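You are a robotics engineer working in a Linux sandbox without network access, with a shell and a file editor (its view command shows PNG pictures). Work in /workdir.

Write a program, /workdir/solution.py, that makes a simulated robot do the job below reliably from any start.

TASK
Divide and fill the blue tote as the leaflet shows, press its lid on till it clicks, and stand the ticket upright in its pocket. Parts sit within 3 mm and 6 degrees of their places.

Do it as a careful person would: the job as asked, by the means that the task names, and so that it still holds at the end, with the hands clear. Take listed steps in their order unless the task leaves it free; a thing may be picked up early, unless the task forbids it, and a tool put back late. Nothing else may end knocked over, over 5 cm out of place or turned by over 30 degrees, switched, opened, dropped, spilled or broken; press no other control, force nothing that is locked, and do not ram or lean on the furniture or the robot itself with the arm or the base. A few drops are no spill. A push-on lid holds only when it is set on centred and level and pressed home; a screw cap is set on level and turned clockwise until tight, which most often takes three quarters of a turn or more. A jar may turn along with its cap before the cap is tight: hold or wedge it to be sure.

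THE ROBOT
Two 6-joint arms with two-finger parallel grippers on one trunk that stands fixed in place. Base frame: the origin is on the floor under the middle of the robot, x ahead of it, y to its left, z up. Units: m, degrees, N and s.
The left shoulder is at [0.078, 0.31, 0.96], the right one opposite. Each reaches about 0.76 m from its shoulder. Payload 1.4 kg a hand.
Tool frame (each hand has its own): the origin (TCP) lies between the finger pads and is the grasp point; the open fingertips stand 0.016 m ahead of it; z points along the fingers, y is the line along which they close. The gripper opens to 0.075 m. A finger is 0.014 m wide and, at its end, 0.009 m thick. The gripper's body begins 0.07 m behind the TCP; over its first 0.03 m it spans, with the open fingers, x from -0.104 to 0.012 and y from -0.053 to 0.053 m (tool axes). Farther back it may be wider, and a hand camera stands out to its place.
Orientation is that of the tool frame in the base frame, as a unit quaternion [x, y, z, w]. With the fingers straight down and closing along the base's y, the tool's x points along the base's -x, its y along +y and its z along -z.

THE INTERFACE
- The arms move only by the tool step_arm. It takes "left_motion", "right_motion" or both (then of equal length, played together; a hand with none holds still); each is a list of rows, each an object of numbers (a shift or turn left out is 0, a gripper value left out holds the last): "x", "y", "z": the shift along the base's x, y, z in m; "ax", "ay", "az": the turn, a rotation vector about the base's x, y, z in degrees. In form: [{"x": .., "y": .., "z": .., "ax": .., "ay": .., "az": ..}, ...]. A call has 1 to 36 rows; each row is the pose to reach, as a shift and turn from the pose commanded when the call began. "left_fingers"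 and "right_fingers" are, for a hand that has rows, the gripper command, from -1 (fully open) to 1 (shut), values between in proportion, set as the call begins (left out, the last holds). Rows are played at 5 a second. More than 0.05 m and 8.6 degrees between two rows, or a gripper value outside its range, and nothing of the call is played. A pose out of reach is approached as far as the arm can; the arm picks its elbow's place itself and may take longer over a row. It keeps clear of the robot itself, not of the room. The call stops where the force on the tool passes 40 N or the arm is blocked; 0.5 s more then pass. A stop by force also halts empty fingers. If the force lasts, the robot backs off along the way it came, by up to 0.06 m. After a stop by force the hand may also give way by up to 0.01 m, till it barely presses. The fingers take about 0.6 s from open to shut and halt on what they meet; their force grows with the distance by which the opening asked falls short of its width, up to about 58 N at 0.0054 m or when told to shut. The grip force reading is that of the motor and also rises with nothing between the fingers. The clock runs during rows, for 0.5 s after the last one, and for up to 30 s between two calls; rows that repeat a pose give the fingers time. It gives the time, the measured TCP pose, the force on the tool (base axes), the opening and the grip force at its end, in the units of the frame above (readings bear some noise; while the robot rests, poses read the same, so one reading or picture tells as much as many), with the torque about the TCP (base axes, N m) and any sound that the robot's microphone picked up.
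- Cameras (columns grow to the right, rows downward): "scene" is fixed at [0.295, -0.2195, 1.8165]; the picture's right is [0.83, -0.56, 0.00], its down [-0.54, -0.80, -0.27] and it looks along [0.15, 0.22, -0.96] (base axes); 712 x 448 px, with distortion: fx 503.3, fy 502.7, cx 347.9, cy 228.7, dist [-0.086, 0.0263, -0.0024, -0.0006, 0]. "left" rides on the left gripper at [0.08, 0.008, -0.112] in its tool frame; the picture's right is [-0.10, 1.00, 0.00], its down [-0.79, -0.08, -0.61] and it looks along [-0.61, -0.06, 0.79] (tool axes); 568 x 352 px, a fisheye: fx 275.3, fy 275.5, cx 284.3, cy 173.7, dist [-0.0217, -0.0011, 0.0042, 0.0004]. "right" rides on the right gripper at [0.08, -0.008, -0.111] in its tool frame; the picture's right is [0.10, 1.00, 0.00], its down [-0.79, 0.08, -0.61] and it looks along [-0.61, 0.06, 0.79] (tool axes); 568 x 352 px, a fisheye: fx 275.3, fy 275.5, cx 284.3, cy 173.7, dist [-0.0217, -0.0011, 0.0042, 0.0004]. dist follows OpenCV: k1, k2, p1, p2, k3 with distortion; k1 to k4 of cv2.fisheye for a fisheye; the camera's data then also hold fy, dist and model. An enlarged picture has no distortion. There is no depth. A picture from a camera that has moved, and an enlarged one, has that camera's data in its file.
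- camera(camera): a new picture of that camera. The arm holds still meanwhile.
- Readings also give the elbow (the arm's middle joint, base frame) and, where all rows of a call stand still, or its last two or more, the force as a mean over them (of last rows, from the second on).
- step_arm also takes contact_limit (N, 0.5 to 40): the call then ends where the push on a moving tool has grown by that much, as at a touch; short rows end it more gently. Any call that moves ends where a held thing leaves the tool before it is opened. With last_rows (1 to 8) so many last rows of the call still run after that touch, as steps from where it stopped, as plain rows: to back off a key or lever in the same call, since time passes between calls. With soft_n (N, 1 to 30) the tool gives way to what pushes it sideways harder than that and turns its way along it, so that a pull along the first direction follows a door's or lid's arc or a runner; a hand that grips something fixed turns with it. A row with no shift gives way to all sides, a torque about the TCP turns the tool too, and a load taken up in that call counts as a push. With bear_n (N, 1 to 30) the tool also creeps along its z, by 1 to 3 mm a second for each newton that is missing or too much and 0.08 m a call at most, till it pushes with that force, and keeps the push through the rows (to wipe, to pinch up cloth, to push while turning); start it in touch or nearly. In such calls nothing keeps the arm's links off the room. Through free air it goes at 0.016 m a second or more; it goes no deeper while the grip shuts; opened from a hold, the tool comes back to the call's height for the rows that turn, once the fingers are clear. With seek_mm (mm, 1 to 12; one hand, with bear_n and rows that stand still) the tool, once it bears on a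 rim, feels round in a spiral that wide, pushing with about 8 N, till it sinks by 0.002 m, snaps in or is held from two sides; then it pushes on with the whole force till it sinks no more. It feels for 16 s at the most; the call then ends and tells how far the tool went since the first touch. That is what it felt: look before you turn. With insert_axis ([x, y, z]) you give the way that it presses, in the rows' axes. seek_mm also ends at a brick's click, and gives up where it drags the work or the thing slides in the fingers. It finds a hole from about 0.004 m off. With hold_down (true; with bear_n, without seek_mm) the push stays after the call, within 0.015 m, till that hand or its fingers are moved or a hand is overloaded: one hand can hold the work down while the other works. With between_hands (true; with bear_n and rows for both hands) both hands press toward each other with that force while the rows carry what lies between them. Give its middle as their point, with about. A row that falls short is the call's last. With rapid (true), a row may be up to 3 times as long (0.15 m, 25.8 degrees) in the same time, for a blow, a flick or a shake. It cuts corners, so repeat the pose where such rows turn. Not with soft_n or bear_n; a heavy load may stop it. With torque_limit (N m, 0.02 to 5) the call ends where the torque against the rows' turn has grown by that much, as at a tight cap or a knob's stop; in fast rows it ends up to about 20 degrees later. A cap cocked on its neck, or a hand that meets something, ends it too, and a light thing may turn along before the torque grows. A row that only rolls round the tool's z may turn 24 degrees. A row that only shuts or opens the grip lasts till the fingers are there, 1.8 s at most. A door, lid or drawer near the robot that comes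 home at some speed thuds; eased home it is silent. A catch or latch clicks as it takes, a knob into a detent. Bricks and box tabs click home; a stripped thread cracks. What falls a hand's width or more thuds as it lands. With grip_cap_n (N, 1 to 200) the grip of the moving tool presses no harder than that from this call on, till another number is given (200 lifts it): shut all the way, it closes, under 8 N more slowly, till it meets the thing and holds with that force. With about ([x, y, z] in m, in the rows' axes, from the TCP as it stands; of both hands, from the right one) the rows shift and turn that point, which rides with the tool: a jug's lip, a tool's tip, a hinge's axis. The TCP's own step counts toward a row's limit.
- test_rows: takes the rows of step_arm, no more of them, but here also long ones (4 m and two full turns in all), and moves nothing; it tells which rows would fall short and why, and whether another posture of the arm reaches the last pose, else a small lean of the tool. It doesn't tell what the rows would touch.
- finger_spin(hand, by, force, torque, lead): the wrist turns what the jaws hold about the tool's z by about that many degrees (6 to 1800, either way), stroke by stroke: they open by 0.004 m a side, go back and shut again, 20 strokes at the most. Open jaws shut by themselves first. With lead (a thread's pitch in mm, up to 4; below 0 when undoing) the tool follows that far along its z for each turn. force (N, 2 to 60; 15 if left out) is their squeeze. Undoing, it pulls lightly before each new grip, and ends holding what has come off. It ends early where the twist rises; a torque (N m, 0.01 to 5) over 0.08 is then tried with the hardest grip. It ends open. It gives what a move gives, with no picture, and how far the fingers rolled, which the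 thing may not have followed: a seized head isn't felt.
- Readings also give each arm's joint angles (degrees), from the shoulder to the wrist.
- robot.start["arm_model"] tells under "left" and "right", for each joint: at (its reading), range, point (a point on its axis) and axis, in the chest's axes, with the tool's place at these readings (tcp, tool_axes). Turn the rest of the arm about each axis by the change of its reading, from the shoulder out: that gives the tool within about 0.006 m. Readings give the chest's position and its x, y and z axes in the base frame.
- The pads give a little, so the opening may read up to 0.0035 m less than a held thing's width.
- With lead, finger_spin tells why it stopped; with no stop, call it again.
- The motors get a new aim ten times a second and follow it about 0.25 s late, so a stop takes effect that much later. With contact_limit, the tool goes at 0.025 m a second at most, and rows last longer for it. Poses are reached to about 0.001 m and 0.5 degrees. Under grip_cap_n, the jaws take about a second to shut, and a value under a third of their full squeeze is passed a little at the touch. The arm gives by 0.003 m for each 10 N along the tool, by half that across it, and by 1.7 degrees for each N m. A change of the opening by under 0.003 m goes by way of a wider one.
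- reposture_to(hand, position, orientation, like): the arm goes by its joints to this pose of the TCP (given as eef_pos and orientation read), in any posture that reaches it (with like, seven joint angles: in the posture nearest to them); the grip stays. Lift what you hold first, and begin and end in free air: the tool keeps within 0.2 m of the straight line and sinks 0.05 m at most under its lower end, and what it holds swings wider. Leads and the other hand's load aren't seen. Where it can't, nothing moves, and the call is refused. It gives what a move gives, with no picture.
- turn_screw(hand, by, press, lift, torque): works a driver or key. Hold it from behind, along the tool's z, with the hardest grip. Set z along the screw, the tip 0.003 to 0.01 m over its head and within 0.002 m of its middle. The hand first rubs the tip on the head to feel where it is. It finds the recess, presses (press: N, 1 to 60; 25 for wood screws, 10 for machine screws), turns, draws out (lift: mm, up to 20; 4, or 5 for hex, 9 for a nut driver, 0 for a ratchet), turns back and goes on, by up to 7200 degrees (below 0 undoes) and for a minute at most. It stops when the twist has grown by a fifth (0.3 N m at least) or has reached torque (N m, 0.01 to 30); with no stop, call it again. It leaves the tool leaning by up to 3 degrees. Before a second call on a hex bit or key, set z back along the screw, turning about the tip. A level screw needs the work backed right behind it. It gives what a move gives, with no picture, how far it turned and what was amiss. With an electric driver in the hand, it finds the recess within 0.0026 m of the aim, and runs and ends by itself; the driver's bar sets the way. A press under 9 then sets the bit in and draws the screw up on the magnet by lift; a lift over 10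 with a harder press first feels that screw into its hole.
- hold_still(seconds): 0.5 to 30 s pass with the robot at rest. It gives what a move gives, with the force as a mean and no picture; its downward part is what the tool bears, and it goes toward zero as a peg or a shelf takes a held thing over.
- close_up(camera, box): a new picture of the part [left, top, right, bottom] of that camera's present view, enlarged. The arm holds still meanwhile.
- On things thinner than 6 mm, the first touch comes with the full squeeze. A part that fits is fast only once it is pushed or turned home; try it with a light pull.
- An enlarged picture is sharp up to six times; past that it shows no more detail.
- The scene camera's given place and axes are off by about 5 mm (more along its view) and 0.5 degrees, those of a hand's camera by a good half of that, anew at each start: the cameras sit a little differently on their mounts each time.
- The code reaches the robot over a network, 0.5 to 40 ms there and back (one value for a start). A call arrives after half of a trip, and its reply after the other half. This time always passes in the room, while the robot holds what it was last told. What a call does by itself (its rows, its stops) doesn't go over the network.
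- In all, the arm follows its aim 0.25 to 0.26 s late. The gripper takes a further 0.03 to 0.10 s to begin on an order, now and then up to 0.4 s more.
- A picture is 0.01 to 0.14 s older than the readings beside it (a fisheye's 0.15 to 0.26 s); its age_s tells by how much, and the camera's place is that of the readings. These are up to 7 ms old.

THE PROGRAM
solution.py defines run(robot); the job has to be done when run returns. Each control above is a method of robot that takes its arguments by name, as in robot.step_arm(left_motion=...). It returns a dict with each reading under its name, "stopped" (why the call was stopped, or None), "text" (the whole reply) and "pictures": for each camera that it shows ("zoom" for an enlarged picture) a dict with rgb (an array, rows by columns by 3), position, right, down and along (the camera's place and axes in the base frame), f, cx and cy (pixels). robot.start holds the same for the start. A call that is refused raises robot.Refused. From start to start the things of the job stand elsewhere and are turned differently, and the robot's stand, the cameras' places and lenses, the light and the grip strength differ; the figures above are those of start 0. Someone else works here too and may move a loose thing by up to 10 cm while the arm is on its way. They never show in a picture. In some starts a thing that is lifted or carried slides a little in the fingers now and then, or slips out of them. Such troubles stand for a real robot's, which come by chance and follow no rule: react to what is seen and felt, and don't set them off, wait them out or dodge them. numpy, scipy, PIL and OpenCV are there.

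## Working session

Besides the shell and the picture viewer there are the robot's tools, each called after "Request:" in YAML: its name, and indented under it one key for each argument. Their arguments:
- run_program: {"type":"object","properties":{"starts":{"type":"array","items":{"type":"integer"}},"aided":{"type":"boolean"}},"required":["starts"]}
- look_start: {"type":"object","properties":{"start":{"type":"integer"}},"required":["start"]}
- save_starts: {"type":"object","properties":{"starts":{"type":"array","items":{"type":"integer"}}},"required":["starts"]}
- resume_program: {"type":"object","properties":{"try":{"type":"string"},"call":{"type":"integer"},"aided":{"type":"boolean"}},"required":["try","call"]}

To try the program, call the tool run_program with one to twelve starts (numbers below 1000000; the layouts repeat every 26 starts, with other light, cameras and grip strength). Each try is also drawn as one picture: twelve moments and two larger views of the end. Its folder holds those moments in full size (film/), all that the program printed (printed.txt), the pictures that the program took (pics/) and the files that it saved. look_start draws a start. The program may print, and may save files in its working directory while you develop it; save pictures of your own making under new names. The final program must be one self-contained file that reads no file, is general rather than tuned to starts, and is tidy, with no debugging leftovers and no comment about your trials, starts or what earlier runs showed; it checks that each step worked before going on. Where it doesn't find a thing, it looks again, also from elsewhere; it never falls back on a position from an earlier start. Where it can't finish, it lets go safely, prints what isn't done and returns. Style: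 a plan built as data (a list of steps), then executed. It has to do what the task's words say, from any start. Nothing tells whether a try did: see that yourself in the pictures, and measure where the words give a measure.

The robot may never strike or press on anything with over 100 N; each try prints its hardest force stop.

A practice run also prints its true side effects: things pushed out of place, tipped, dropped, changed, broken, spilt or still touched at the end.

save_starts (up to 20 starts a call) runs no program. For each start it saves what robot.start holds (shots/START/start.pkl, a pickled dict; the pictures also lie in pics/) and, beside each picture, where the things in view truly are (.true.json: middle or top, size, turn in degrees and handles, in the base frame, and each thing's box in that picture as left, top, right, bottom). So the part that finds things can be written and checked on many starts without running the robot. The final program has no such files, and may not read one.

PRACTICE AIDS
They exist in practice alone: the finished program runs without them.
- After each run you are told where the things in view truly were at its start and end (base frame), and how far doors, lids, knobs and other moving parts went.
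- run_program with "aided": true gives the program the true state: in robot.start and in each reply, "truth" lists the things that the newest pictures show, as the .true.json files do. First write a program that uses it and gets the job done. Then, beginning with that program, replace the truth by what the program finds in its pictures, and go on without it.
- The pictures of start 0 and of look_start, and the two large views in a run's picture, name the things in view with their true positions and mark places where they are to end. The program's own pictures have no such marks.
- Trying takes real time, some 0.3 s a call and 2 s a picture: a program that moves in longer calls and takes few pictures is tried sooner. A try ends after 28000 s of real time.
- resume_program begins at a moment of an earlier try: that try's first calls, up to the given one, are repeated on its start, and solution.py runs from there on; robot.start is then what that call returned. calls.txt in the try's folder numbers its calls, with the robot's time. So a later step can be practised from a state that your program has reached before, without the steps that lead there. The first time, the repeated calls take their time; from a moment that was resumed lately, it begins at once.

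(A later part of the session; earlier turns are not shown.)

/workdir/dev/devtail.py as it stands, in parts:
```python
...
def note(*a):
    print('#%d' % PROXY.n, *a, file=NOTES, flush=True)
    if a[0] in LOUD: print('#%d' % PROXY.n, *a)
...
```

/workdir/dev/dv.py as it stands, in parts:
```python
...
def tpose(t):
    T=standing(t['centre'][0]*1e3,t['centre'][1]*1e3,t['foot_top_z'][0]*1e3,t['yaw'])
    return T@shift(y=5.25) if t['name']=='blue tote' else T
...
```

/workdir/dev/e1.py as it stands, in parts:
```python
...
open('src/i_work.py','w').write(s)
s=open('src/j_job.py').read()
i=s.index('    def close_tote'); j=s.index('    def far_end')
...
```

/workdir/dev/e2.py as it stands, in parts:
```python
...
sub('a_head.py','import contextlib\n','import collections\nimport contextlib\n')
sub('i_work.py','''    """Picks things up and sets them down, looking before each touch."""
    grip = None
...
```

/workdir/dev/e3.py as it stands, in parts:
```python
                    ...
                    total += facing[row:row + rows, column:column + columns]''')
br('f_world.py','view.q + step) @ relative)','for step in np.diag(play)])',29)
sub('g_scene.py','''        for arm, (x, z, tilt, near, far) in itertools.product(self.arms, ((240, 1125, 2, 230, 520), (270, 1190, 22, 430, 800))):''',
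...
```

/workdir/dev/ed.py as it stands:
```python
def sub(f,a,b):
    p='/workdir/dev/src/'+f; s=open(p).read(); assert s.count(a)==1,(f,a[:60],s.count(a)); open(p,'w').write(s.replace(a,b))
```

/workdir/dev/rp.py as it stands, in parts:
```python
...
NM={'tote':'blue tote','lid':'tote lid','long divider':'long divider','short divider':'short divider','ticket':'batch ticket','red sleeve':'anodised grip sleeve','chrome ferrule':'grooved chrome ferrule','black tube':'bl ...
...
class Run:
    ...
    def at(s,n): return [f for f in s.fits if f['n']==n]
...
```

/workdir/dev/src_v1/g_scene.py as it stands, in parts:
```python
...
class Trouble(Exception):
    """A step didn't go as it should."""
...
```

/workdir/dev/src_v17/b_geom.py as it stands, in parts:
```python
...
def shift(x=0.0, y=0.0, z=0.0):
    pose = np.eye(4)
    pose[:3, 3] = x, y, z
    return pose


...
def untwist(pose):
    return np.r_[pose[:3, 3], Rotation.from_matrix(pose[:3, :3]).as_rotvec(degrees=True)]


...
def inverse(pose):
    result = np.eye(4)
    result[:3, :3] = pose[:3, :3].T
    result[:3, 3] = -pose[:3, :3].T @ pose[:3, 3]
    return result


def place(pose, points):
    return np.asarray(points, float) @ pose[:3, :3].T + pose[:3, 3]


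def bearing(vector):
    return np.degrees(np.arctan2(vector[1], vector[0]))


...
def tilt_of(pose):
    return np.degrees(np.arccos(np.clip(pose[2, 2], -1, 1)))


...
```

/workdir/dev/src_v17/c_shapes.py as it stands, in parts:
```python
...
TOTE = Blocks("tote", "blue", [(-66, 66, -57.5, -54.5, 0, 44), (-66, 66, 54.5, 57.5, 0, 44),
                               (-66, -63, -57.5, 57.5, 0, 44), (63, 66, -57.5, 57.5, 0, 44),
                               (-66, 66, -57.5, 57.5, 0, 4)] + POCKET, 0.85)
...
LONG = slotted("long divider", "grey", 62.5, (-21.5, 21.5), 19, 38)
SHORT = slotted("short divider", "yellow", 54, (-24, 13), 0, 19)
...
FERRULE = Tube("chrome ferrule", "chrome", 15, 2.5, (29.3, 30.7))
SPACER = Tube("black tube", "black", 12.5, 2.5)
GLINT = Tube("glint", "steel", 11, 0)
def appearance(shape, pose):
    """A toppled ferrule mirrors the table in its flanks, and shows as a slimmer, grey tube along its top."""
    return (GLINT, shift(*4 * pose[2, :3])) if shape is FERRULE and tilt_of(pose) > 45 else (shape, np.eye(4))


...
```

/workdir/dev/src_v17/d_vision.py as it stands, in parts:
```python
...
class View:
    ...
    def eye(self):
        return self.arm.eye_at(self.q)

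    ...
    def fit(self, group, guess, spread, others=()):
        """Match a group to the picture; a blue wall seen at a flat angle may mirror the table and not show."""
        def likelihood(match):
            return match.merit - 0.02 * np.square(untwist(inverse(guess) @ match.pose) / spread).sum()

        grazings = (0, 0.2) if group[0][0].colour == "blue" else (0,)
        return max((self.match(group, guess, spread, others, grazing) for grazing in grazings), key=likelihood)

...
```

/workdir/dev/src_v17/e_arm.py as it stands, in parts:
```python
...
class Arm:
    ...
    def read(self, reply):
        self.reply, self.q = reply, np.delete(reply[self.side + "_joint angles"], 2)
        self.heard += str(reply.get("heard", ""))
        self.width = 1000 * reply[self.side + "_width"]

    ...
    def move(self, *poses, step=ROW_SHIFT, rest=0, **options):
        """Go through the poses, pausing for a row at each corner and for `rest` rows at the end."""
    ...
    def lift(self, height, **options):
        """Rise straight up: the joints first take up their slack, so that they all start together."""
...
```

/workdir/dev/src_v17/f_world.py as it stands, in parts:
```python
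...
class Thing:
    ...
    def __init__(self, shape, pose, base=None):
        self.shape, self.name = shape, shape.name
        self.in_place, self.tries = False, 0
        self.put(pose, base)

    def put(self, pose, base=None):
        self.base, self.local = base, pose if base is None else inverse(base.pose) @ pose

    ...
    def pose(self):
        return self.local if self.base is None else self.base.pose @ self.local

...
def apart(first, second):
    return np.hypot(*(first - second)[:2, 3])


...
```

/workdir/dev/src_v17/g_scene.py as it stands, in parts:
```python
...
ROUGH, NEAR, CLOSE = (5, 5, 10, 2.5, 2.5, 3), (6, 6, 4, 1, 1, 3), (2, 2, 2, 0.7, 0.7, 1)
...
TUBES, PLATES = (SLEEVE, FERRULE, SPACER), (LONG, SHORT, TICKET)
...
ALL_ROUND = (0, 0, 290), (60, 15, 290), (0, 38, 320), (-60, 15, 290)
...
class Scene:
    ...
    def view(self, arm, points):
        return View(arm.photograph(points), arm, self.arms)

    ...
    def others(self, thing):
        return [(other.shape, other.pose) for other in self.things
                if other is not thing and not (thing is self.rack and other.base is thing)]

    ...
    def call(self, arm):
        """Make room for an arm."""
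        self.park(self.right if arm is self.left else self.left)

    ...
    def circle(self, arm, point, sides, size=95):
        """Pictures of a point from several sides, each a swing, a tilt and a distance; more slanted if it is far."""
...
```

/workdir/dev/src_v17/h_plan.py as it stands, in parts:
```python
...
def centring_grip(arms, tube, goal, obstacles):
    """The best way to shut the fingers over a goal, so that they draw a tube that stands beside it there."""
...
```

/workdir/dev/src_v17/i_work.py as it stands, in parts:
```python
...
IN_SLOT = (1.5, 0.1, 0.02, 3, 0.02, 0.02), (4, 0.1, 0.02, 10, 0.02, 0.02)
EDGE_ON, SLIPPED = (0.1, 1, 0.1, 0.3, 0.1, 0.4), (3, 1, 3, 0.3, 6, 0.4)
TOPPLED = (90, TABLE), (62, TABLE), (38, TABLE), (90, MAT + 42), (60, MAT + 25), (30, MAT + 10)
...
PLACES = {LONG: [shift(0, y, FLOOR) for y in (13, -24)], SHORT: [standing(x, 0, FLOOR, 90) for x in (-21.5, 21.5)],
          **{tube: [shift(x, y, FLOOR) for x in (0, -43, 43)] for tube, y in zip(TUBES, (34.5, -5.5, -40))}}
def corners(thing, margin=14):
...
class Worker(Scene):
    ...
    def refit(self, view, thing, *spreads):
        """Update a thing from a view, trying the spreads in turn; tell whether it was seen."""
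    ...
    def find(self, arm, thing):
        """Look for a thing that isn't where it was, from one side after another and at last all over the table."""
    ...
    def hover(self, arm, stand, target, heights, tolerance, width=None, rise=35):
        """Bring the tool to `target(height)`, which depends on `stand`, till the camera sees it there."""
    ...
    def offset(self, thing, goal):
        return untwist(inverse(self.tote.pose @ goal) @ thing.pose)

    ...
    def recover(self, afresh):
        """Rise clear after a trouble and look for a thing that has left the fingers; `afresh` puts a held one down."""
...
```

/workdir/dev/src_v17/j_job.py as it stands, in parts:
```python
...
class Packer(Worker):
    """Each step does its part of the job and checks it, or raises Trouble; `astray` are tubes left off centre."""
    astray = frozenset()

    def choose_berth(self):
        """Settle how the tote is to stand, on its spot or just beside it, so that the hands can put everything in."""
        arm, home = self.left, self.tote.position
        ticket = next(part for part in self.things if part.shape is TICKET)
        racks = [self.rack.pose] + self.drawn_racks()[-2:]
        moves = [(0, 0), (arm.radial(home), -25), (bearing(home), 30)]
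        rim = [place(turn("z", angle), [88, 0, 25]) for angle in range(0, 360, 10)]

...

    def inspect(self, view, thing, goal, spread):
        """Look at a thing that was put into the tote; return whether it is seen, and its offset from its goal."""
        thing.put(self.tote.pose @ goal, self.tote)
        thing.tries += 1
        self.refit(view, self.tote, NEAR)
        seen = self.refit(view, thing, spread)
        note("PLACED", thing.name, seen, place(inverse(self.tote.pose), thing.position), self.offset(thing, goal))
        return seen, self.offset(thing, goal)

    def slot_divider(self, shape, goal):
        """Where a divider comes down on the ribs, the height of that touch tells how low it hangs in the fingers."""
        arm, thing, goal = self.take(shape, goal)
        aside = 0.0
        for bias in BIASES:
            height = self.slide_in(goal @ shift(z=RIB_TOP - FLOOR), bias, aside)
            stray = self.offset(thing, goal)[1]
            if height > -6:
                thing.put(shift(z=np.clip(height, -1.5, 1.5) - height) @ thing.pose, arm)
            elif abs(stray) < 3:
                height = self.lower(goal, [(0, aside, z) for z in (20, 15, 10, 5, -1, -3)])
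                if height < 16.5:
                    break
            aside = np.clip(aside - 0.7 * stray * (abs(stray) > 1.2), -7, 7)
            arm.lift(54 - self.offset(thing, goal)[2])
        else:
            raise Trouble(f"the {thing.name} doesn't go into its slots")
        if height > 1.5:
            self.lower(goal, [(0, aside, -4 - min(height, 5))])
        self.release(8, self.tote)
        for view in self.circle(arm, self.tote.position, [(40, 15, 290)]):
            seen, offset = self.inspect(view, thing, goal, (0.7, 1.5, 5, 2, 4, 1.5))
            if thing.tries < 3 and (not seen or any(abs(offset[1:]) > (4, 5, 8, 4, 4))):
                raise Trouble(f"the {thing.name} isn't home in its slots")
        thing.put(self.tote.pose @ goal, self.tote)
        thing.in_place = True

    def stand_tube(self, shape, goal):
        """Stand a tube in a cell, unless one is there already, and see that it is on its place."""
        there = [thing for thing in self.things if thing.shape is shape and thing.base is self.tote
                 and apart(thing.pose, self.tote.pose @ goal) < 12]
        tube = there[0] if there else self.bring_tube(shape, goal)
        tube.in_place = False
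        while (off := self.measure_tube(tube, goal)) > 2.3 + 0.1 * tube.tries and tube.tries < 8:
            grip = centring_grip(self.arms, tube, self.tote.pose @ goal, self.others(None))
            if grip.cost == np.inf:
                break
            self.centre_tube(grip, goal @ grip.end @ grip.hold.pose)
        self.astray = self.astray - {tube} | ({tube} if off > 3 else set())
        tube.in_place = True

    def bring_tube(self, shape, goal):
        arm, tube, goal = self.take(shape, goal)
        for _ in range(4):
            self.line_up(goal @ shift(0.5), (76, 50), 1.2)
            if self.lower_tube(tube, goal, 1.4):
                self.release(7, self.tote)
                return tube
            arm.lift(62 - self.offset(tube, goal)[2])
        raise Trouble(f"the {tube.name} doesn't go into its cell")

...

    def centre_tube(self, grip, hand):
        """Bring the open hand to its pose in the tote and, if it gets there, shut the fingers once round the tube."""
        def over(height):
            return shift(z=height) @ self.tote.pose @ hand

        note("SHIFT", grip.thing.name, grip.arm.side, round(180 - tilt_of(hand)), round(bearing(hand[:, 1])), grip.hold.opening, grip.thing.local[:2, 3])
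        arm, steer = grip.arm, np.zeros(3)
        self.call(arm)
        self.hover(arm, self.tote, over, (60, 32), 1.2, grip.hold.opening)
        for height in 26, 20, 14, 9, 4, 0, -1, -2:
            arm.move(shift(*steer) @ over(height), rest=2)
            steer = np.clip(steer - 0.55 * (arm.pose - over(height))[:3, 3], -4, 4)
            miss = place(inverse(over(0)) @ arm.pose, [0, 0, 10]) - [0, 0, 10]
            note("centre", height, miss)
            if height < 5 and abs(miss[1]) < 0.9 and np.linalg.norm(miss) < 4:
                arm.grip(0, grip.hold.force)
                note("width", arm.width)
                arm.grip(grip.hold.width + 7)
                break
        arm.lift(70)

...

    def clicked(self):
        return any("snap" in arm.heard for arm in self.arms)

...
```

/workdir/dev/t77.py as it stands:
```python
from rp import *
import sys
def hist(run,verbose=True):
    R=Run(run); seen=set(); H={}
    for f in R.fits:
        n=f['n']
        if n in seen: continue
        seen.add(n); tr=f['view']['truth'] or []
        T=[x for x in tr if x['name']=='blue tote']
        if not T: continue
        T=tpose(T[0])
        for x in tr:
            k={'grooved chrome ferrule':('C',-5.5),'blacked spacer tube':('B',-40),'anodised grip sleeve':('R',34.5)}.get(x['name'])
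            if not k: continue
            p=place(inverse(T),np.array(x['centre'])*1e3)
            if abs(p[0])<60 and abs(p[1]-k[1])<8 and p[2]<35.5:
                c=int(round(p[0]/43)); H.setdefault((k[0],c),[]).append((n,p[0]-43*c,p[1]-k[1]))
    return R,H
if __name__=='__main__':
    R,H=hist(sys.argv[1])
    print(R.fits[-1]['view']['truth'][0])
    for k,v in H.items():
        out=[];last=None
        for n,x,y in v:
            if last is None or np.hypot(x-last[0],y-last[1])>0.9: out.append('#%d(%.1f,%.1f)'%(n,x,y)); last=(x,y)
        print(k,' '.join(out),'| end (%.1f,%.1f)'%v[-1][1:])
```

```bash
cd /workdir/dev; sed -n 1,215p src/d_vision.py; cat ../runs/058_start259/pics/568_zoom.json; tail -n +12 dv.py
```

```text
# ---------------------------------------------------------------- finding things in pictures

def ramp(value, low, high):
    return np.clip((value - low) / (high - low), 0, 1)


def white_balance(rgb):
    """A hand camera's gain for each colour, from the grey body of the gripper at the bottom of its picture."""
    body = rgb[-27:-2, 240:330].mean((0, 1))
    return np.float32(np.sqrt(40 * body.mean()) * np.array([1.02, 1, 0.98]) / body)


def likeness(colour, rgb):
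    """How well each pixel suits a thing of that colour, from 0 to 1."""
    red, green, blue = np.moveaxis(rgb, -1, 0)
    bright = np.maximum(np.maximum(red, green), blue)
    scale = bright + 15
    if colour == "blue":
        return ramp((blue - np.maximum(red, green)) / scale, 0.15, 0.35)
    if colour == "red":
        return ramp((red - np.maximum(green, blue)) / scale, 0.25, 0.45)
    if colour == "yellow":
        yellow = (np.minimum(red, green) - blue) / scale
        return 0.35 * ramp(yellow, 0, 0.15) + 0.65 * ramp(yellow, 0.3, 0.45)
    if colour == "wood":
        return ramp((red - blue) / scale, 0.12, 0.22) * ramp((green - blue) / scale, 0.5, 0.4) * ramp(bright, 30, 90)
    plain = ramp((bright - np.minimum(np.minimum(red, green), blue)) / scale, 0.35, 0.2)
    if colour == "grey":
        return plain * ramp((blue - red) / scale, -0.18, -0.06) * ramp(bright, 45, 75)
    if colour == "steel":
        return plain * ramp((blue - red) / scale, -0.3, -0.15)
    if colour == "paper":
        return np.maximum(likeness("grey", rgb), ramp((green - np.maximum(red, blue)) / scale, 0.05, 0.2))
    if colour == "black":
        return plain * ramp(bright, 140, 95)
    return np.ones_like(bright)


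def edge_strength(step, inside, outside):
    """How much a colour step looks like the border of a thing whose colour lies inside."""
    return step / (step + 10) * inside * (1 - 0.4 * outside)


def peaks(totals, grid, floor, yaws, count):
    """The standing poses with the highest totals, given for each yaw and grid point."""
    best, found = totals.max(0), []
    while len(found) < count and best.max() > 0.25:
        index = np.unravel_index(best.argmax(), best.shape)
        found.append(standing(*grid[index][:2], floor, yaws[totals[:, index[0], index[1]].argmax()]))
        best[np.linalg.norm(grid - grid[index], axis=2) < 20] = 0
    return found


class View:
    """An enlarged picture of a hand camera, with the part that the hands leave free."""

    def __init__(self, picture, arm, hands):
        self.arm, self.q = arm, arm.q
        self.focal, self.centre = picture["f"], np.array([picture["cx"], picture["cy"]])
        self.rgb = cv2.GaussianBlur(np.minimum(picture["rgb"] * arm.gain, 255 * arm.gain.min()), (0, 0), 0.8)
        self.free = np.zeros(self.rgb.shape[:2], np.uint8)
        self.free[4:-4, 4:-4] = 1
        for hand in hands:
            for piece in hand_pieces(hand.width):
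                pixels, depth = self.project(place(hand.pose, piece))
                if depth.min() > 5:
                    hull = cv2.convexHull(pixels.clip(-1e4, 1e4).astype(np.int32))
                    cv2.fillConvexPoly(self.free, hull, 0)
                    cv2.polylines(self.free, [hull], True, 0, int(4 * self.focal / max(depth.mean(), 120)) + 1)

    @property
    def eye(self):
        return self.arm.eye_at(self.q)

    def project(self, points):
        local = place(inverse(self.eye), points)
        return self.centre + self.focal * local[..., :2] / np.maximum(local[..., 2:], 1), local[..., 2]

    def sample(self, image, pixels, mode=cv2.INTER_LINEAR):
        return cv2.remap(image, pixels.astype(np.float32), None, mode)

    def shows(self, points):
        pixels, depth = self.project(points)
        free = self.sample(self.free, pixels.reshape(-1, *pixels.shape[-2:]), cv2.INTER_NEAREST)
        return (depth > 20) & (free.reshape(depth.shape) > 0)

    def lattice(self, area, height, cell):
        """A level grid of points over as much of an area as the view shows."""
        def grid(low, high, step):
            return np.stack(np.meshgrid(*map(np.arange, low, high, (step, step)), height), -1)[:, :, 0]

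        rough = grid(*area, 15).reshape(-1, 3)
        rough = rough[self.shows(rough), :2] if self.shows(rough).any() else rough[:1, :2]
        return grid(rough.min(0) - 15, rough.max(0) + 15, cell)

    def search(self, group, floor, area, yaws, cell, count):
        """Likely standing poses of a group within `area`, from the edge of its top face."""
        height = group[0][0].height
        group = [(shape, pose) for shape, pose in group if abs(shape.height - height) < 8]
        grid = self.lattice(area, floor + height, cell)
        seen = self.shows(grid)
        plan = self.sample(self.rgb, self.project(grid)[0])
        directions = [np.array([np.cos(a), np.sin(a)]) for a in np.arange(16) * np.pi / 8]
        slack = np.ones((3, 3) if len(yaws) > 1 else (1, 1), np.uint8)

        def moved(image, by):
            return cv2.warpAffine(image, np.float32([[1, 0, -by[0]], [0, 1, -by[1]]]), image.shape[1::-1],
                                  borderMode=cv2.BORDER_REPLICATE)

        steps = [np.linalg.norm(moved(plan, way) - moved(plan, -way), axis=2) for way in directions[:8]]
        evidence = {}
        for colour in {shape.colour for shape, _ in group}:
            like = likeness(colour, plan)
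            for k, way in enumerate(directions):
                strength = edge_strength(steps[k % 8], moved(like, -way), moved(like, way))
                evidence[colour, k] = np.pad(cv2.dilate(np.where(seen, strength, np.float32(0.15)), slack), 100)
        totals = np.zeros((len(yaws),) + seen.shape, np.float32)
        rows, columns = seen.shape
        for total, yaw in zip(totals, yaws):
            used = 0
            for shape, pose in group:
                pose = turn("z", yaw) @ pose
                points, normals = shape.top_edge()
                for point, normal in zip(place(pose, points), normals @ pose[:3, :3].T):
                    column, row = np.round(point[:2] / cell).astype(int) + 100
                    facing = evidence[shape.colour, round(bearing(normal) / 22.5) % 16]
                    total += facing[row:row + rows, column:column + columns]
                used += len(points)
            total /= used
        return peaks(totals, grid, floor, yaws, count)

    def search_toppled(self, tube, offset, floor, area, count):
        """Likely places of a tube that lies or leans, from the two lines and two arcs that bound it."""
        grid = self.lattice(area, floor + place(offset, [0, 0, 30])[2], 3)
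        like = likeness(tube.colour.replace("chrome", "steel"), self.sample(self.rgb, self.project(grid)[0]))
        likely = self.shows(grid) & (cv2.dilate(like, None) > 0.4)
        middles = np.resize(grid[likely], (likely.sum() // 100 + 1, 100, 3))
        sight, yaws = self.eye[:3, 3] - middles, np.arange(0, 180 if tilt_of(offset) > 80 else 360, 12)
        totals = np.zeros((len(yaws),) + likely.shape, np.float32)
        for total, yaw in zip(totals, yaws):
            axis = (turn("z", yaw) @ offset)[:3, 2]
            side = np.cross(axis, sight)
            side /= np.linalg.norm(side, axis=2, keepdims=True)
            front = np.cross(side, axis) * np.sign(sight @ axis)[..., None]
            border = [(along * axis + sign * tube.radius * side, sign * side)
                      for along in (-20, 0, 20) for sign in (-1, 1)]
            for end, across in itertools.product((-1, 1), (-0.5, 0.5)):
                spoke = across * side - 0.87 * end * front
                border.append((30 * end * axis + tube.radius * spoke, 0.6 * (end * axis + spoke)))
            for point, outward in border:
                pixels = [self.project(middles + point + way * outward)[0] for way in (-2.2, 2.2)]
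                rgb = np.stack([self.sample(self.rgb, at) for at in pixels])
                strength = edge_strength(np.linalg.norm(rgb[0] - rgb[1], axis=2) / 2, *likeness(tube.colour, rgb))
                strength[self.sample(self.free, pixels[0], cv2.INTER_NEAREST) == 0] = 0.15
                total[likely] += strength.ravel()[:likely.sum()] / len(border)
        return peaks(totals, grid, floor, yaws, count)

    def contour(self, group, pose, others, grazing=0):
        """The visible contour of a group: pixels, normals, colours and how the pose moves them."""
        eye = self.eye[:3, 3]
        bodies = [(shape, pose @ offset) for shape, offset in group] + list(others)
        parts, colours = [], []
        for index, (shape, at) in enumerate(bodies[:len(group)]):
            points, along, outward = shape.outline(place(inverse(at), eye), grazing)
            points, along, outward = place(at, points), along @ at[:3, :3].T, outward @ at[:3, :3].T
            keep = self.shows(points) if len(points) else np.zeros(0, bool)
            for other, there in bodies[:index] + bodies[index + 1:]:
                local = inverse(there)
                keep[keep] = ~other.hides(place(local, eye), place(local, points[keep]))
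            parts.append(np.stack([points, along, outward])[:, keep])
            colours += [shape.colour] * keep.sum()
        points, along, outward = np.concatenate(parts, axis=1)
        pixels, depth = self.project(points)
        tangent = self.project(points + 0.1 * along)[0] - pixels
        normal = tangent[:, ::-1] * [1, -1] / (np.linalg.norm(tangent, axis=1, keepdims=True) + 1e-12)
        normal *= np.sign(((self.project(points + 0.1 * outward)[0] - pixels) * normal).sum(1))[:, None]
        local = place(inverse(pose), points)
        slope = np.stack([((self.project(place(pose @ twist(step), local))[0] - pixels) * normal).sum(1) / 0.01
                          for step in 0.01 * np.eye(6)], 1)
        return pixels, normal, np.array(colours), slope, depth

    def belies(self, group, pose):
        """Whether a tube's match lies on paper, which is paler than the table, or is a glint seen end-on or dull."""
        (shape, offset), = group
        eye = place(inverse(pose @ offset), self.eye[:3, 3])
        pixels, normal, _, _, depth = self.contour(group, pose, ())
        pale = self.rgb.min(2)
        table = np.average(pale, weights=likeness("wood", self.rgb) + 1e-6)
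        rings = [pixels + normal * (step * self.focal / depth)[:, None] for step in (4, -2, -4, -6, -8, -10)]
        beside, *within = self.sample(pale, np.array(rings)) / table
        dim, bright = np.percentile(within, (10, 90))
        faint = bright < max(1.25, dim + 0.5) or abs(eye[2]) > 1.7 * np.hypot(*eye[:2])
        return np.median(beside) > 1.2 or shape is GLINT and faint

    def edges(self, pixels, normal, colours, reach):
        """The strongest edges along each normal: their offsets in pixels and their strengths."""
        offsets = np.arange(-reach - 3, reach + 4)
        line = pixels[:, None] + offsets[None, :, None] * normal[:, None]
        across = (normal[:, ::-1] * [1, -1])[:, None]
        rgb = sum(self.sample(self.rgb, line + k * across) for k in (-1.5, 0, 1.5)) / 3
        like = np.zeros(rgb.shape[:2], np.float32)
        for colour in set(colours):
            like[colours == colour] = likeness(colour, rgb[colours == colour])
        step = np.linalg.norm(rgb[:, 2:] - rgb[:, :-2], axis=2)
        before, peak, after = step[:, 1:-3], step[:, 2:-2], step[:, 3:-1]
        strength = edge_strength(peak, np.maximum(like[:, 1:-5], like[:, 2:-4]), like[:, 5:-1])
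        strength *= (peak >= before) & (peak > after) & (self.sample(self.free, line[:, 3:-3], cv2.INTER_NEAREST) > 0)
        exact = offsets[3:-3] + 0.5 * (before - after) / np.minimum(before - 2 * peak + after, -1e-6)
        best = np.argsort(-strength, axis=1)[:, :6]
        return np.take_along_axis(exact, best, 1), np.take_along_axis(strength, best, 1)

    def fit(self, group, guess, spread, others=()):
        """Match a group to the picture; a blue wall seen at a flat angle may mirror the table and not show."""
        def likelihood(match):
            return match.merit - 0.02 * np.square(untwist(inverse(guess) @ match.pose) / spread).sum()
{"position": [0.4342, 0.1262, 0.9357], "right": [-0.8658, 0.4894, 0.1046], "down": [0.4693, 0.7212, 0.5095], "along": [0.174, 0.4902, -0.8541], "f": 245.6, "cx": 338.4, "cy": 383.9, "age_s": 0.204}    log=pickle.load(open(f'/workdir/runs/{run}/log.pkl','rb')); V={}
    for i,(n,k,r) in enumerate(log):
        if 'left_eef_pos' in r: last=r
        if n=='close_up' and k['camera']!='scene':
            a=FakeArm(last,k['camera']); V[i]=View(r['pictures']['zoom'],a,[a]); V[i].raw=r['pictures']['zoom']['rgb']; V[i].truth=r.get('truth')
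    names=sorted(int(f.split('/')[-1][:3]) for f in glob.glob(f'/workdir/runs/{run}/pics/*zoom.png'))
    return dict(zip(names,V.values()))
def overlay(v,items,k=1,mask=True,others=()):
    im=np.ascontiguousarray(getattr(v,'raw',v.rgb).astype(np.uint8)[...,::-1])
    if mask: im[cv2.morphologyEx(v.free,cv2.MORPH_GRADIENT,np.ones((2,2),np.uint8))>0]=(255,0,255)
    im=cv2.resize(im,None,fx=k,fy=k,interpolation=cv2.INTER_CUBIC)
    for j,(g,T) in enumerate(items):
        for u in v.contour(g,T,others)[0]: cv2.circle(im,tuple(np.round(((u+.5)*k-.5)*8).astype(int)),6,[(0,255,0),(0,255,255),(0,0,255)][j%3],-1,cv2.LINE_AA,3)
    return im
def one(s): return [(s,np.eye(4))]
def tpose(t):
    T=standing(t['centre'][0]*1e3,t['centre'][1]*1e3,t['foot_top_z'][0]*1e3,t['yaw'])
    return T@shift(y=5.25) if t['name']=='blue tote' else T
def show(T): return np.r_[T[:3,3],untwist(turn('z',-bearing(T[:,0]))@T)[3:5],bearing(T[:,0])]
def ortho(v,T,axis,val,ra,rb,s=8,gamma=0.7,grid=5):
    import v0
    return v0.ortho(dict(rgb=v.raw,f=v.focal,cx=v.centre[0],cy=v.centre[1]),(lambda M:(M.__setitem__((slice(0,3),3),M[:3,3]/1e3),M)[1])(inverse(v.eye)@T),axis,val,ra,rb,s,gamma,grid)
class RecArm:
    def __init__(s,side,mount): s.side=side; s.sign=1 if side=='left' else -1; s.mount=s.nominal_mount=mount; s.offset=np.zeros(6)
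    def eye_at(s,q): return forward(s.sign,q+s.offset)@s.mount
    @property
    def pose(s): return forward(s.sign,s.q+s.offset)
def recviews(run):
    log=pickle.load(open(f'/workdir/runs/{run}/log.pkl','rb')); A={}; V=[]
    for r in log:
        a=A.setdefault(r['side'],RecArm(r['side'],r['mount'])); a.q=r['q']; a.width=r['width']; p=dict(r['pic']); p['rgb']=cv2.imdecode(p['rgb'],1)
        v=View(p,a,[a]); v.raw=p['rgb']; v.tag=r['tag']; v.rec=r; V.append(v)
    return A,V
```

```bash
cd /workdir/dev; cat > t97.py <<'E'
from t77 import *
import sys
rows=[]
runs=[p.split('/')[-2] for p in sorted(glob.glob('/workdir/runs/04[3-9]*/log.pkl')+glob.glob('/workdir/runs/05[56]*/log.pkl')) if '045_' not in p]
for run in runs[int(sys.argv[1])::2]:
    R=Run(run)
    F=[f for f in R.fits if f['name']=='black tube' and tuple(f['spread'][:3])==(3,3,0.5) and f['view']['truth']]
    if len(F)<3: continue
    for f in F[-1:]:
        t=[g for g in R.at(f['n']) if g['name']=='tote'][-1]; tote=t['pose']; v=R.view(f); tr=f['view']['truth']
        T=[x for x in tr if x['name']=='blue tote']
        if not T: continue
        T=tpose(T[0]); base=[(TOTE,tote)]+[(s,tote@g) for s in (LONG,SHORT) for g in PLACES[s]]
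        tubes=[(s,tote@g,g,k) for s in TUBES for k,g in enumerate(PLACES[s])]
        arm=v.arm; hand=(inverse(tote)@arm.pose); eye=place(inverse(tote),v.eye[:3,3])
        for s,p,g,k in tubes:
            c=[place(inverse(T),np.array(x['centre'])*1e3)[:2]-g[:2,3] for x in tr if x['name']==NM[s.name]]
            c=[x for x in c if np.hypot(*x)<10]
            if not c: continue
            m=v.fit([appearance(s,p)],p,(3,3,0.5,0.3,0.3,0.01),base+[(a,b) for a,b,_,_ in tubes if b is not p])
            off=untwist(inverse(p)@m.pose)[:2]
            rows.append((run,TUBES.index(s),k,m.score,m.points,*off,*c[0],*hand[:2,0],*eye))
pickle.dump(rows,open('/tmp/m%s.pkl'%sys.argv[1],'wb'))
E
time (python3 t97.py 0 & python3 t97.py 1; wait)
cat > t98.py <<'E'
import pickle,numpy as np
np.set_printoptions(suppress=True,precision=2,linewidth=200)
rows=pickle.load(open('/tmp/m0.pkl','rb'))+pickle.load(open('/tmp/m1.pkl','rb'))
A=np.array([r[1:] for r in rows])
for c in range(3):
    B=A[A[:,0]==c]; ok=(B[:,2]>0.35)&(B[:,3]>45); print('RCB'[c],len(B),'seen',ok.sum(),'score',np.percentile(B[:,2],[0,10,50]),'pts',np.percentile(B[:,3],[0,10,50])); B=B[ok]
    e=B[:,4:6]-B[:,6:8]; d=B[:,8:10]; along=(e*d).sum(1); across=e[:,0]*d[:,1]-e[:,1]*d[:,0]
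    print('  along',along.mean().round(2),along.std().round(2),'across',across.mean().round(2),across.std().round(2),'xy mean',(e-0.9*d).mean(0),'sd',(e-0.9*d).std(0),'max',np.sort(np.hypot(*(e-0.9*d).T))[-5:])
E
python3 t98.py
```

```text
R 114 seen 114 score [0.36 0.43 0.53] pts [ 60.   71.6 120.5]
  along 0.24 0.54 across 0.06 0.46 xy mean [ 0.25 -0.31] sd [0.59 0.65] max [1.46 1.58 1.77 2.36 2.6 ]
C 114 seen 114 score [0.42 0.51 0.63] pts [103.  126.3 149.5]
  along 0.46 0.51 across -0.07 0.51 xy mean [ 0.27 -0.44] sd [0.53 0.52] max [1.57 1.6  1.73 2.24 2.31]
B 114 seen 114 score [0.46 0.52 0.62] pts [114. 120. 125.]
  along 0.59 0.48 across -0.02 0.52 xy mean [ 0.29 -0.4 ] sd [0.48 0.49] max [1.51 1.59 1.61 1.7  1.84]
real	0m24.987s
user	0m43.538s
sys	0m0.970s
```

```bash
cd /workdir/dev; cat > t97.py <<'E'
from t77 import *
import sys
rows=[]
runs=[p.split('/')[-2] for p in sorted(glob.glob('/workdir/runs/04[3-9]*/log.pkl')+glob.glob('/workdir/runs/05[56]*/log.pkl')) if '045_' not in p]
for run in runs[int(sys.argv[1])::2]:
  R=Run(run)
  for stage,S in enumerate(TUBES):
    F=[f for f in R.fits if f['name'] in (S.name,GLINT.name) and tuple(f['spread'][:3])==(3,3,0.5) and f['view']['truth']]
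    F=[f for f in F if f['name']==S.name]
    if len(F)<3: continue
    for f in F[-1:]:
        t=[g for g in R.at(f['n']) if g['name']=='tote'][-1]; tote=t['pose']; v=R.view(f); tr=f['view']['truth']
        T=[x for x in tr if x['name']=='blue tote']
        if not T: continue
        T=tpose(T[0]); base=[(TOTE,tote)]+[(s,tote@g) for s in (LONG,SHORT) for g in PLACES[s]]
        tubes=[(s,tote@g,g,k) for s in TUBES[:stage+1] for k,g in enumerate(PLACES[s])]
        arm=v.arm; hand=(inverse(tote)@arm.pose); eye=place(inverse(tote),v.eye[:3,3])
        for s,p,g,k in tubes:
            c=[place(inverse(T),np.array(x['centre'])*1e3)[:2]-g[:2,3] for x in tr if x['name']==NM[s.name]]
            c=[x for x in c if np.hypot(*x)<10]
            if not c: continue
            m=v.fit([appearance(s,p)],p,(3,3,0.5,0.3,0.3,0.01),base+[(a,b) for a,b,_,_ in tubes if b is not p])
            off=untwist(inverse(p)@m.pose)[:2]
            rows.append((run,TUBES.index(s),k,m.score,m.points,*off,*c[0],*hand[:2,0],*(eye-g[:3,3]),stage))
pickle.dump(rows,open('/tmp/m%s.pkl'%sys.argv[1],'wb'))
E
time (python3 t97.py 0 & python3 t97.py 1; wait)
cat > t98.py <<'E'
import pickle,numpy as np
np.set_printoptions(suppress=True,precision=2,linewidth=200)
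rows=pickle.load(open('/tmp/m0.pkl','rb'))+pickle.load(open('/tmp/m1.pkl','rb'))
A=np.array([r[1:] for r in rows])
for st in range(3):
  for c in range(st+1):
    B=A[(A[:,0]==c)&(A[:,-1]==st)]; ok=(B[:,2]>0.35)&(B[:,3]>45); print(st,'RCB'[c],len(B),'seen',ok.sum(),'score',np.percentile(B[:,2],[0,10,50]),'pts',np.percentile(B[:,3],[0,10,50])); B=B[ok]
    e=B[:,4:6]-B[:,6:8]; d=B[:,8:10]; along=(e*d).sum(1); across=e[:,0]*d[:,1]-e[:,1]*d[:,0]
    print('  along',along.mean().round(2),along.std().round(2),'across',across.mean().round(2),across.std().round(2),'xy mean',(e-0.5*d).mean(0),'sd',(e-0.5*d).std(0),'max',np.sort(np.hypot(*(e-0.5*d).T))[-5:])
e=A[:,4:6]-A[:,6:8]-0.5*A[:,8:10]
for i in np.argsort(-np.hypot(*e.T))[:10]: print(rows[i][0],A[i])
E
python3 t98.py
```

```text
0 R 117 seen 117 score [0.35 0.44 0.53] pts [ 53.   91.6 121. ]
  along 0.39 0.61 across 0.15 0.46 xy mean [0.06 0.15] sd [0.91 0.57] max [2.3  2.31 2.34 2.6  2.95]
1 R 117 seen 117 score [0.38 0.47 0.54] pts [ 99.  110.6 119. ]
  along 0.34 0.57 across 0.02 0.47 xy mean [0.17 0.03] sd [0.54 0.66] max [1.54 1.61 1.8  2.26 2.26]
1 C 117 seen 117 score [0.49 0.57 0.66] pts [ 85. 131. 143.]
  along 0.72 0.47 across -0.09 0.46 xy mean [ 0.28 -0.28] sd [0.48 0.65] max [1.62 1.62 1.64 1.65 1.78]
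2 R 114 seen 114 score [0.36 0.43 0.53] pts [ 60.   71.6 120.5]
  along 0.24 0.54 across 0.06 0.46 xy mean [ 0.18 -0.21] sd [0.54 0.55] max [1.44 1.44 1.72 2.03 2.26]
2 C 114 seen 114 score [0.42 0.51 0.63] pts [103.  126.3 149.5]
  along 0.46 0.51 across -0.07 0.51 xy mean [ 0.2  -0.34] sd [0.49 0.58] max [1.62 1.77 1.84 1.94 2.45]
2 B 114 seen 114 score [0.46 0.52 0.62] pts [114. 120. 125.]
  along 0.59 0.48 across -0.02 0.52 xy mean [ 0.22 -0.3 ] sd [0.46 0.62] max [1.71 1.75 1.77 1.95 2.05]
043_start213 [   0.      2.      0.57  115.      3.89    0.03    1.34    0.79   -0.62    0.01 -136.53    5.78  135.95    0.  ]
044_start221 [   0.      2.      0.55  116.     -0.09    1.37   -1.91   -0.05   -0.73    0.   -136.05   -7.73  151.41    0.  ]
043_start219 [   1.      2.      0.59  109.      0.71   -1.59   -0.62    0.78    0.27   -0.45   81.55 -154.61  126.89    2.  ]
043_start217 [  0.     0.     0.64 119.    -2.24  -0.96   0.38  -1.15  -0.59  -0.16 -93.92 -26.55 136.17   0.  ]
049_start231 [   0.      2.      0.47  111.     -3.25   -1.27   -1.17   -2.66   -0.59   -0.17 -137.21  -32.72  133.89    0.  ]
047_start231 [  0.     0.     0.58 114.    -2.41  -0.85   0.08  -1.42  -0.59  -0.17 -98.26 -31.27 127.86   0.  ]
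049_start205 [   0.      2.      0.38  114.     -4.93    0.29   -2.38   -0.01   -0.59   -0.18 -141.46  -27.08  133.75    0.  ]
044_start225 [  0.     2.     0.51 144.     3.23  -1.88   1.55  -1.06  -0.46   0.79 -65.24  23.25 194.39   2.  ]
043_start204 [   0.      1.      0.5   107.      1.37    0.58    2.85   -0.79    0.     -0.69   97.18 -184.11  144.29    1.  ]
043_start204 [   0.      0.      0.49  113.     -1.3    -0.6    -0.01   -2.11    0.     -0.69   54.18 -184.11  144.29    1.  ]
real	0m44.531s
user	1m22.598s
sys	0m1.224s
```

```bash
cd /workdir/dev; cat > t99.py <<'E'
from t77 import *
runs=[p.split('/')[-2] for p in sorted(glob.glob('/workdir/runs/04[3-9]*/log.pkl')+glob.glob('/workdir/runs/055*/log.pkl')) if '045_' not in p]
def rel(tr):
    T=[x for x in tr if x['name']=='blue tote']
    if not T: return {}
    T=tpose(T[0]); out={}
    for s in (LONG,SHORT)+TUBES:
        for k,g in enumerate(PLACES[s]):
            c=[place(inverse(T),np.array(x['centre'])*1e3)[:2]-g[:2,3] for x in tr if x['name']==NM[s.name]]
            c=[x for x in c if np.hypot(*x)<10]
            if c: out[s.name,k]=c[0]
    return out
D={0:[],1:[]}
for run in runs:
    R=Run(run); F=[f for f in R.fits if f['name']=='black tube' and tuple(f['spread'][:3])==(3,3,0.5) and f['view']['truth']]
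    if len(F)<3: continue
    a=rel(F[-1]['view']['truth']); b={}
    for f in R.fits:
        if f['n']>F[-1]['n']+40 and f['view']['truth']: b.update(rel(f['view']['truth']))
    d={k:b[k]-a[k] for k in a if k in b}
    div=[v for k,v in d.items() if 'divider' in k[0]]; tub=[v for k,v in d.items() if 'divider' not in k[0]]
    if len(div)<2 or len(tub)<4: continue
    D[0]+=div; D[1]+=tub
    m=np.mean(div,0); print(run,'div',np.round(m,1),'tubes',np.round(np.mean(tub,0),1),'max %.1f'%max(np.hypot(*(t-m)) for t in tub))
print(np.std(D[0],0),np.std(D[1],0))
E
time python3 t99.py
```

```text
043_start204 div [-1.  -0.3] tubes [-1.  -0.3] max 0.0
043_start206 div [0.4 0.6] tubes [0.  0.4] max 0.7
043_start213 div [0. 0.] tubes [0.1 0. ] max 1.0
043_start214 div [0. 0.] tubes [0. 0.] max 0.0
043_start215 div [0.2 0.1] tubes [ 0.4 -0. ] max 1.0
043_start216 div [-0.1  0.2] tubes [0.1 0.3] max 1.3
043_start217 div [0. 0.] tubes [0.1 0. ] max 1.0
043_start219 div [-0.1  0.2] tubes [-0.   0.4] max 1.0
043_start220 div [0. 0.] tubes [0. 0.] max 0.0
044_start215 div [ 0.4 -0.3] tubes [ 0.1 -0.4] max 2.0
044_start218 div [0. 0.] tubes [ 0.1 -0.2] max 2.2
044_start221 div [-0.2  0.2] tubes [-0.2  0.3] max 0.7
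044_start222 div [-0.2  0.2] tubes [0. 0.] max 0.3
044_start223 div [-0.1  0.2] tubes [-0.1  0.3] max 1.0
044_start224 div [0. 0.] tubes [-0.1  0.1] max 1.0
044_start225 div [0. 0.] tubes [-0.1  0.1] max 1.4
044_start226 div [0. 0.] tubes [0. 0.] max 0.0
046_start206 div [ 0.4 -0.4] tubes [0.6 0. ] max 1.8
046_start215 div [0.6 0.4] tubes [0.8 0.4] max 1.2
046_start229 div [ 0.3 -0.4] tubes [ 0.1 -0.1] max 0.5
047_start230 div [0. 0.] tubes [ 0.  -0.1] max 1.4
047_start231 div [0. 0.] tubes [0. 0.] max 0.0
047_start232 div [0. 0.] tubes [-0.1 -0. ] max 1.0
047_start233 div [-0.3  0.1] tubes [-0.1  0.2] max 1.3
047_start234 div [-0.7  0.8] tubes [-0.6  0.8] max 1.2
047_start241 div [-0.1  0.2] tubes [-0.2 -0. ] max 1.3
049_start206 div [0.3 0.1] tubes [0.1 0. ] max 1.4
049_start210 div [-0.1  0.2] tubes [0. 0.] max 0.2
049_start220 div [0. 0.] tubes [-0.1 -0.1] max 1.0
049_start229 div [0.3 0.1] tubes [0. 0.] max 1.2
049_start231 div [0. 0.] tubes [0. 0.] max 0.0
055_start241 div [ 1.1 -0.5] tubes [ 1.  -0.3] max 1.3
055_start247 div [ 0.1 -0.6] tubes [ 0.1 -0.6] max 1.7
055_start248 div [0. 0.] tubes [-0.1 -0.4] max 2.2
[0.44 0.38] [0.49 0.47]
real	0m5.908s
user	0m5.963s
sys	0m0.153s
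```

```bash
cd /workdir/dev; python3 - <<'E'
import re
p='src/j_job.py'; s=open(p).read()
a=s.index('    def stand_tube('); b=s.index('    def bring_tube(')
s=s[:a]+'''    def stand_tube(self, shape, goal):
        """Stand a tube in a cell, unless one is there already, and see that it and the others are on their places."""
        there = [thing for thing in self.things if thing.shape is shape and thing.base is self.tote
                 and apart(thing.pose, self.tote.pose @ goal) < 12]
        tube = there[0] if there else self.bring_tube(shape, goal)
        tube.in_place, tube.tries = True, tube.tries + 1
        if tube not in self.measure_tubes() and tube.tries < 3:
            tube.in_place = False
            self.find(self.nearest_arm(), tube)
            raise Trouble(f"the {tube.name} isn't seen standing in its cell")
        self.centre_tubes()

'''+s[b:]
a=s.index('    def centre_tube('); b=s.index('    def clicked(')
s=s[:a]+'''    def nearest_arm(self):
        return min(self.arms, key=lambda arm: apart(arm.pose, self.tote.pose))

    def cells(self):
        """The tubes that have been stood in the tote, each with its place there."""
        return {tube: min(PLACES[tube.shape], key=lambda goal: apart(goal, tube.local))
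                for tube in self.things if tube.shape in TUBES and tube.in_place}

    def measure_tubes(self):
        """See where the tubes stand in their cells, and return those that show; the camera sees them a little near."""
        arm, seen = self.nearest_arm(), []
        if arm.pose[2, 3] > 930 or apart(arm.pose, self.tote.pose) > 110:
            self.circle(arm, self.tote.position, ALL_ROUND[:1])
        view = self.view(arm, corners(self.tote))
        self.refit(view, self.tote, NEAR)
        bias = 0.75 * (inverse(self.tote.pose) @ arm.pose)[:2, 0]
        for tube, goal in self.cells().items():
            tube.put(self.tote.pose @ goal, self.tote)
            if self.refit(view, tube, IN_CELL):
                play = np.array([20 - tube.shape.radius, 2])
                tube.local = goal @ shift(*np.clip(self.offset(tube, goal)[:2] - bias, -play, play))
                seen.append(tube)
        note("CELLS", *["%s%+d(%.1f,%.1f)%s" % (tube.name[0], goal[0, 3] / 43, *(tube.local - goal)[:2, 3], "?" * (tube not in seen)) for tube, goal in self.cells().items()])
        return seen

    def centre_tubes(self):
        """Centre the tube that is farthest off, look at them all again, and so on; a finger may nudge a neighbour."""
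        while True:
            cells = self.cells()
            offs = {tube: apart(tube.local, goal) for tube, goal in cells.items()}
            self.astray = [tube for tube in cells if offs[tube] > 3]
            grips = (centring_grip(self.arms, tube, self.tote.pose @ cells[tube], self.others(None))
                     for tube in sorted(cells, key=offs.get, reverse=True)
                     if offs[tube] > min(2.1 + 0.2 * tube.squeezes, 2.9) and tube.squeezes < 7)
            grip = next((grip for grip in grips if grip.cost < np.inf), None)
            if not grip:
                return
            grip.thing.squeezes += 1
            try:
                self.squeeze(grip, cells[grip.thing] @ grip.end @ grip.hold.pose)
            except Trouble as trouble:
                print(f"Trouble while trying to centre a {grip.thing.name}: {trouble}")
                self.recover(afresh=False)
            self.measure_tubes()

    def squeeze(self, grip, hand):
        """Bring the open hand to its pose in the tote and, if it gets there, shut the fingers once round the tube."""
        def over(height):
            return shift(z=height) @ self.tote.pose @ hand

        note("SHIFT", grip.thing.name, grip.arm.side, round(180 - tilt_of(hand)), round(bearing(hand[:, 1])), grip.hold.opening, grip.thing.local[:2, 3])
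        arm, steer = grip.arm, np.zeros(3)
        self.call(arm)
        self.hover(arm, self.tote, over, (60, 32), 1.2, grip.hold.opening)
        for height in 26, 20, 14, 9, 4, 0, -1, -2:
            arm.move(shift(*steer) @ over(height), rest=2)
            steer = np.clip(steer - 0.55 * (arm.pose - over(height))[:3, 3], -4, 4)
            miss = place(inverse(over(0)) @ arm.pose, [0, 0, 10]) - [0, 0, 10]
            note("centre", height, miss)
            if height < 5 and abs(miss[1]) < 0.9 and np.linalg.norm(miss) < 4:
                arm.grip(0, grip.hold.force)
                note("width", arm.width)
                arm.grip(grip.hold.width + 7)
                break
        arm.lift(70)

'''+s[b:]
s=s.replace("    astray = frozenset()\n","    astray = ()\n")
a=s.index('    def inspect('); b=s.index('    def slot_divider(')
print(s[a:b])
open(p,'w').write(s)
from ed import sub
sub('f_world.py','self.in_place, self.tries = False, 0','self.in_place, self.tries, self.squeezes = False, 0, 0')
sub('i_work.py','EDGE_ON, SLIPPED =','IN_CELL = 3, 3, 0.5, 0.3, 0.3, 0.01\nEDGE_ON, SLIPPED =')
E
grep -n "inspect\|in_place\|\.tries" src/*.py; sed -n '/def call/,/^$/p;/def park/,/^$/p;/def circle/,/^$/p' src/g_scene.py
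```

```text
    def inspect(self, view, thing, goal, spread):
        """Look at a thing that was put into the tote; return whether it is seen, and its offset from its goal."""
        thing.put(self.tote.pose @ goal, self.tote)
        thing.tries += 1
        self.refit(view, self.tote, NEAR)
        seen = self.refit(view, thing, spread)
        note("PLACED", thing.name, seen, place(inverse(self.tote.pose), thing.position), self.offset(thing, goal))
        return seen, self.offset(thing, goal)


src/f_world.py:8:        self.in_place, self.tries, self.squeezes = False, 0, 0
src/i_work.py:202:        loose = [thing for thing in self.things if thing.shape is shape and not thing.in_place]
src/j_job.py:90:    def inspect(self, view, thing, goal, spread):
src/j_job.py:93:        thing.tries += 1
src/j_job.py:120:            seen, offset = self.inspect(view, thing, goal, (0.7, 1.5, 5, 2, 4, 1.5))
src/j_job.py:121:            if thing.tries < 3 and (not seen or any(abs(offset[1:]) > (4, 5, 8, 4, 4))):
src/j_job.py:124:        thing.in_place = True
src/j_job.py:131:        tube.in_place, tube.tries = True, tube.tries + 1
src/j_job.py:132:        if tube not in self.measure_tubes() and tube.tries < 3:
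src/j_job.py:133:            tube.in_place = False
src/j_job.py:169:                for tube in self.things if tube.shape in TUBES and tube.in_place}
src/j_job.py:233:        if not self.lid.in_place:
src/j_job.py:238:            self.lid.in_place = False
src/j_job.py:252:                    lid.in_place = True
src/j_job.py:327:        ticket.in_place = True
    def park(self, arm):
        parked = shift(280, 380 * arm.sign, 1010) @ pointing(0)
        if apart(arm.target, parked) > 1:
            arm.move(arm.within_reach(shift(z=max(0, 930 - arm.target[2, 3])) @ arm.target), parked)

    def call(self, arm):
        """Make room for an arm."""
        self.park(self.right if arm is self.left else self.left)

    def circle(self, arm, point, sides, size=95):
        """Pictures of a point from several sides, each a swing, a tilt and a distance; more slanted if it is far."""
        views = []
        self.call(arm)
        for swing, tilt, distance in sides:
            poses = [arm.viewpoint(point, distance + 2 * more, arm.radial(point) + swing, tilt + more)
                     for more in range(0, 40, 5)]
            for pose in poses + [arm.within_reach(poses[0])]:
                if arm.margin(pose) >= 0 and pose[2, 3] > 880 and apart(pose, shift(*arm_base(arm.sign))) > 170:
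                    arm.settle(pose, rise=15, width=0)
                    views.append(self.view(arm, around(point, size)))
                    break
        return views
```

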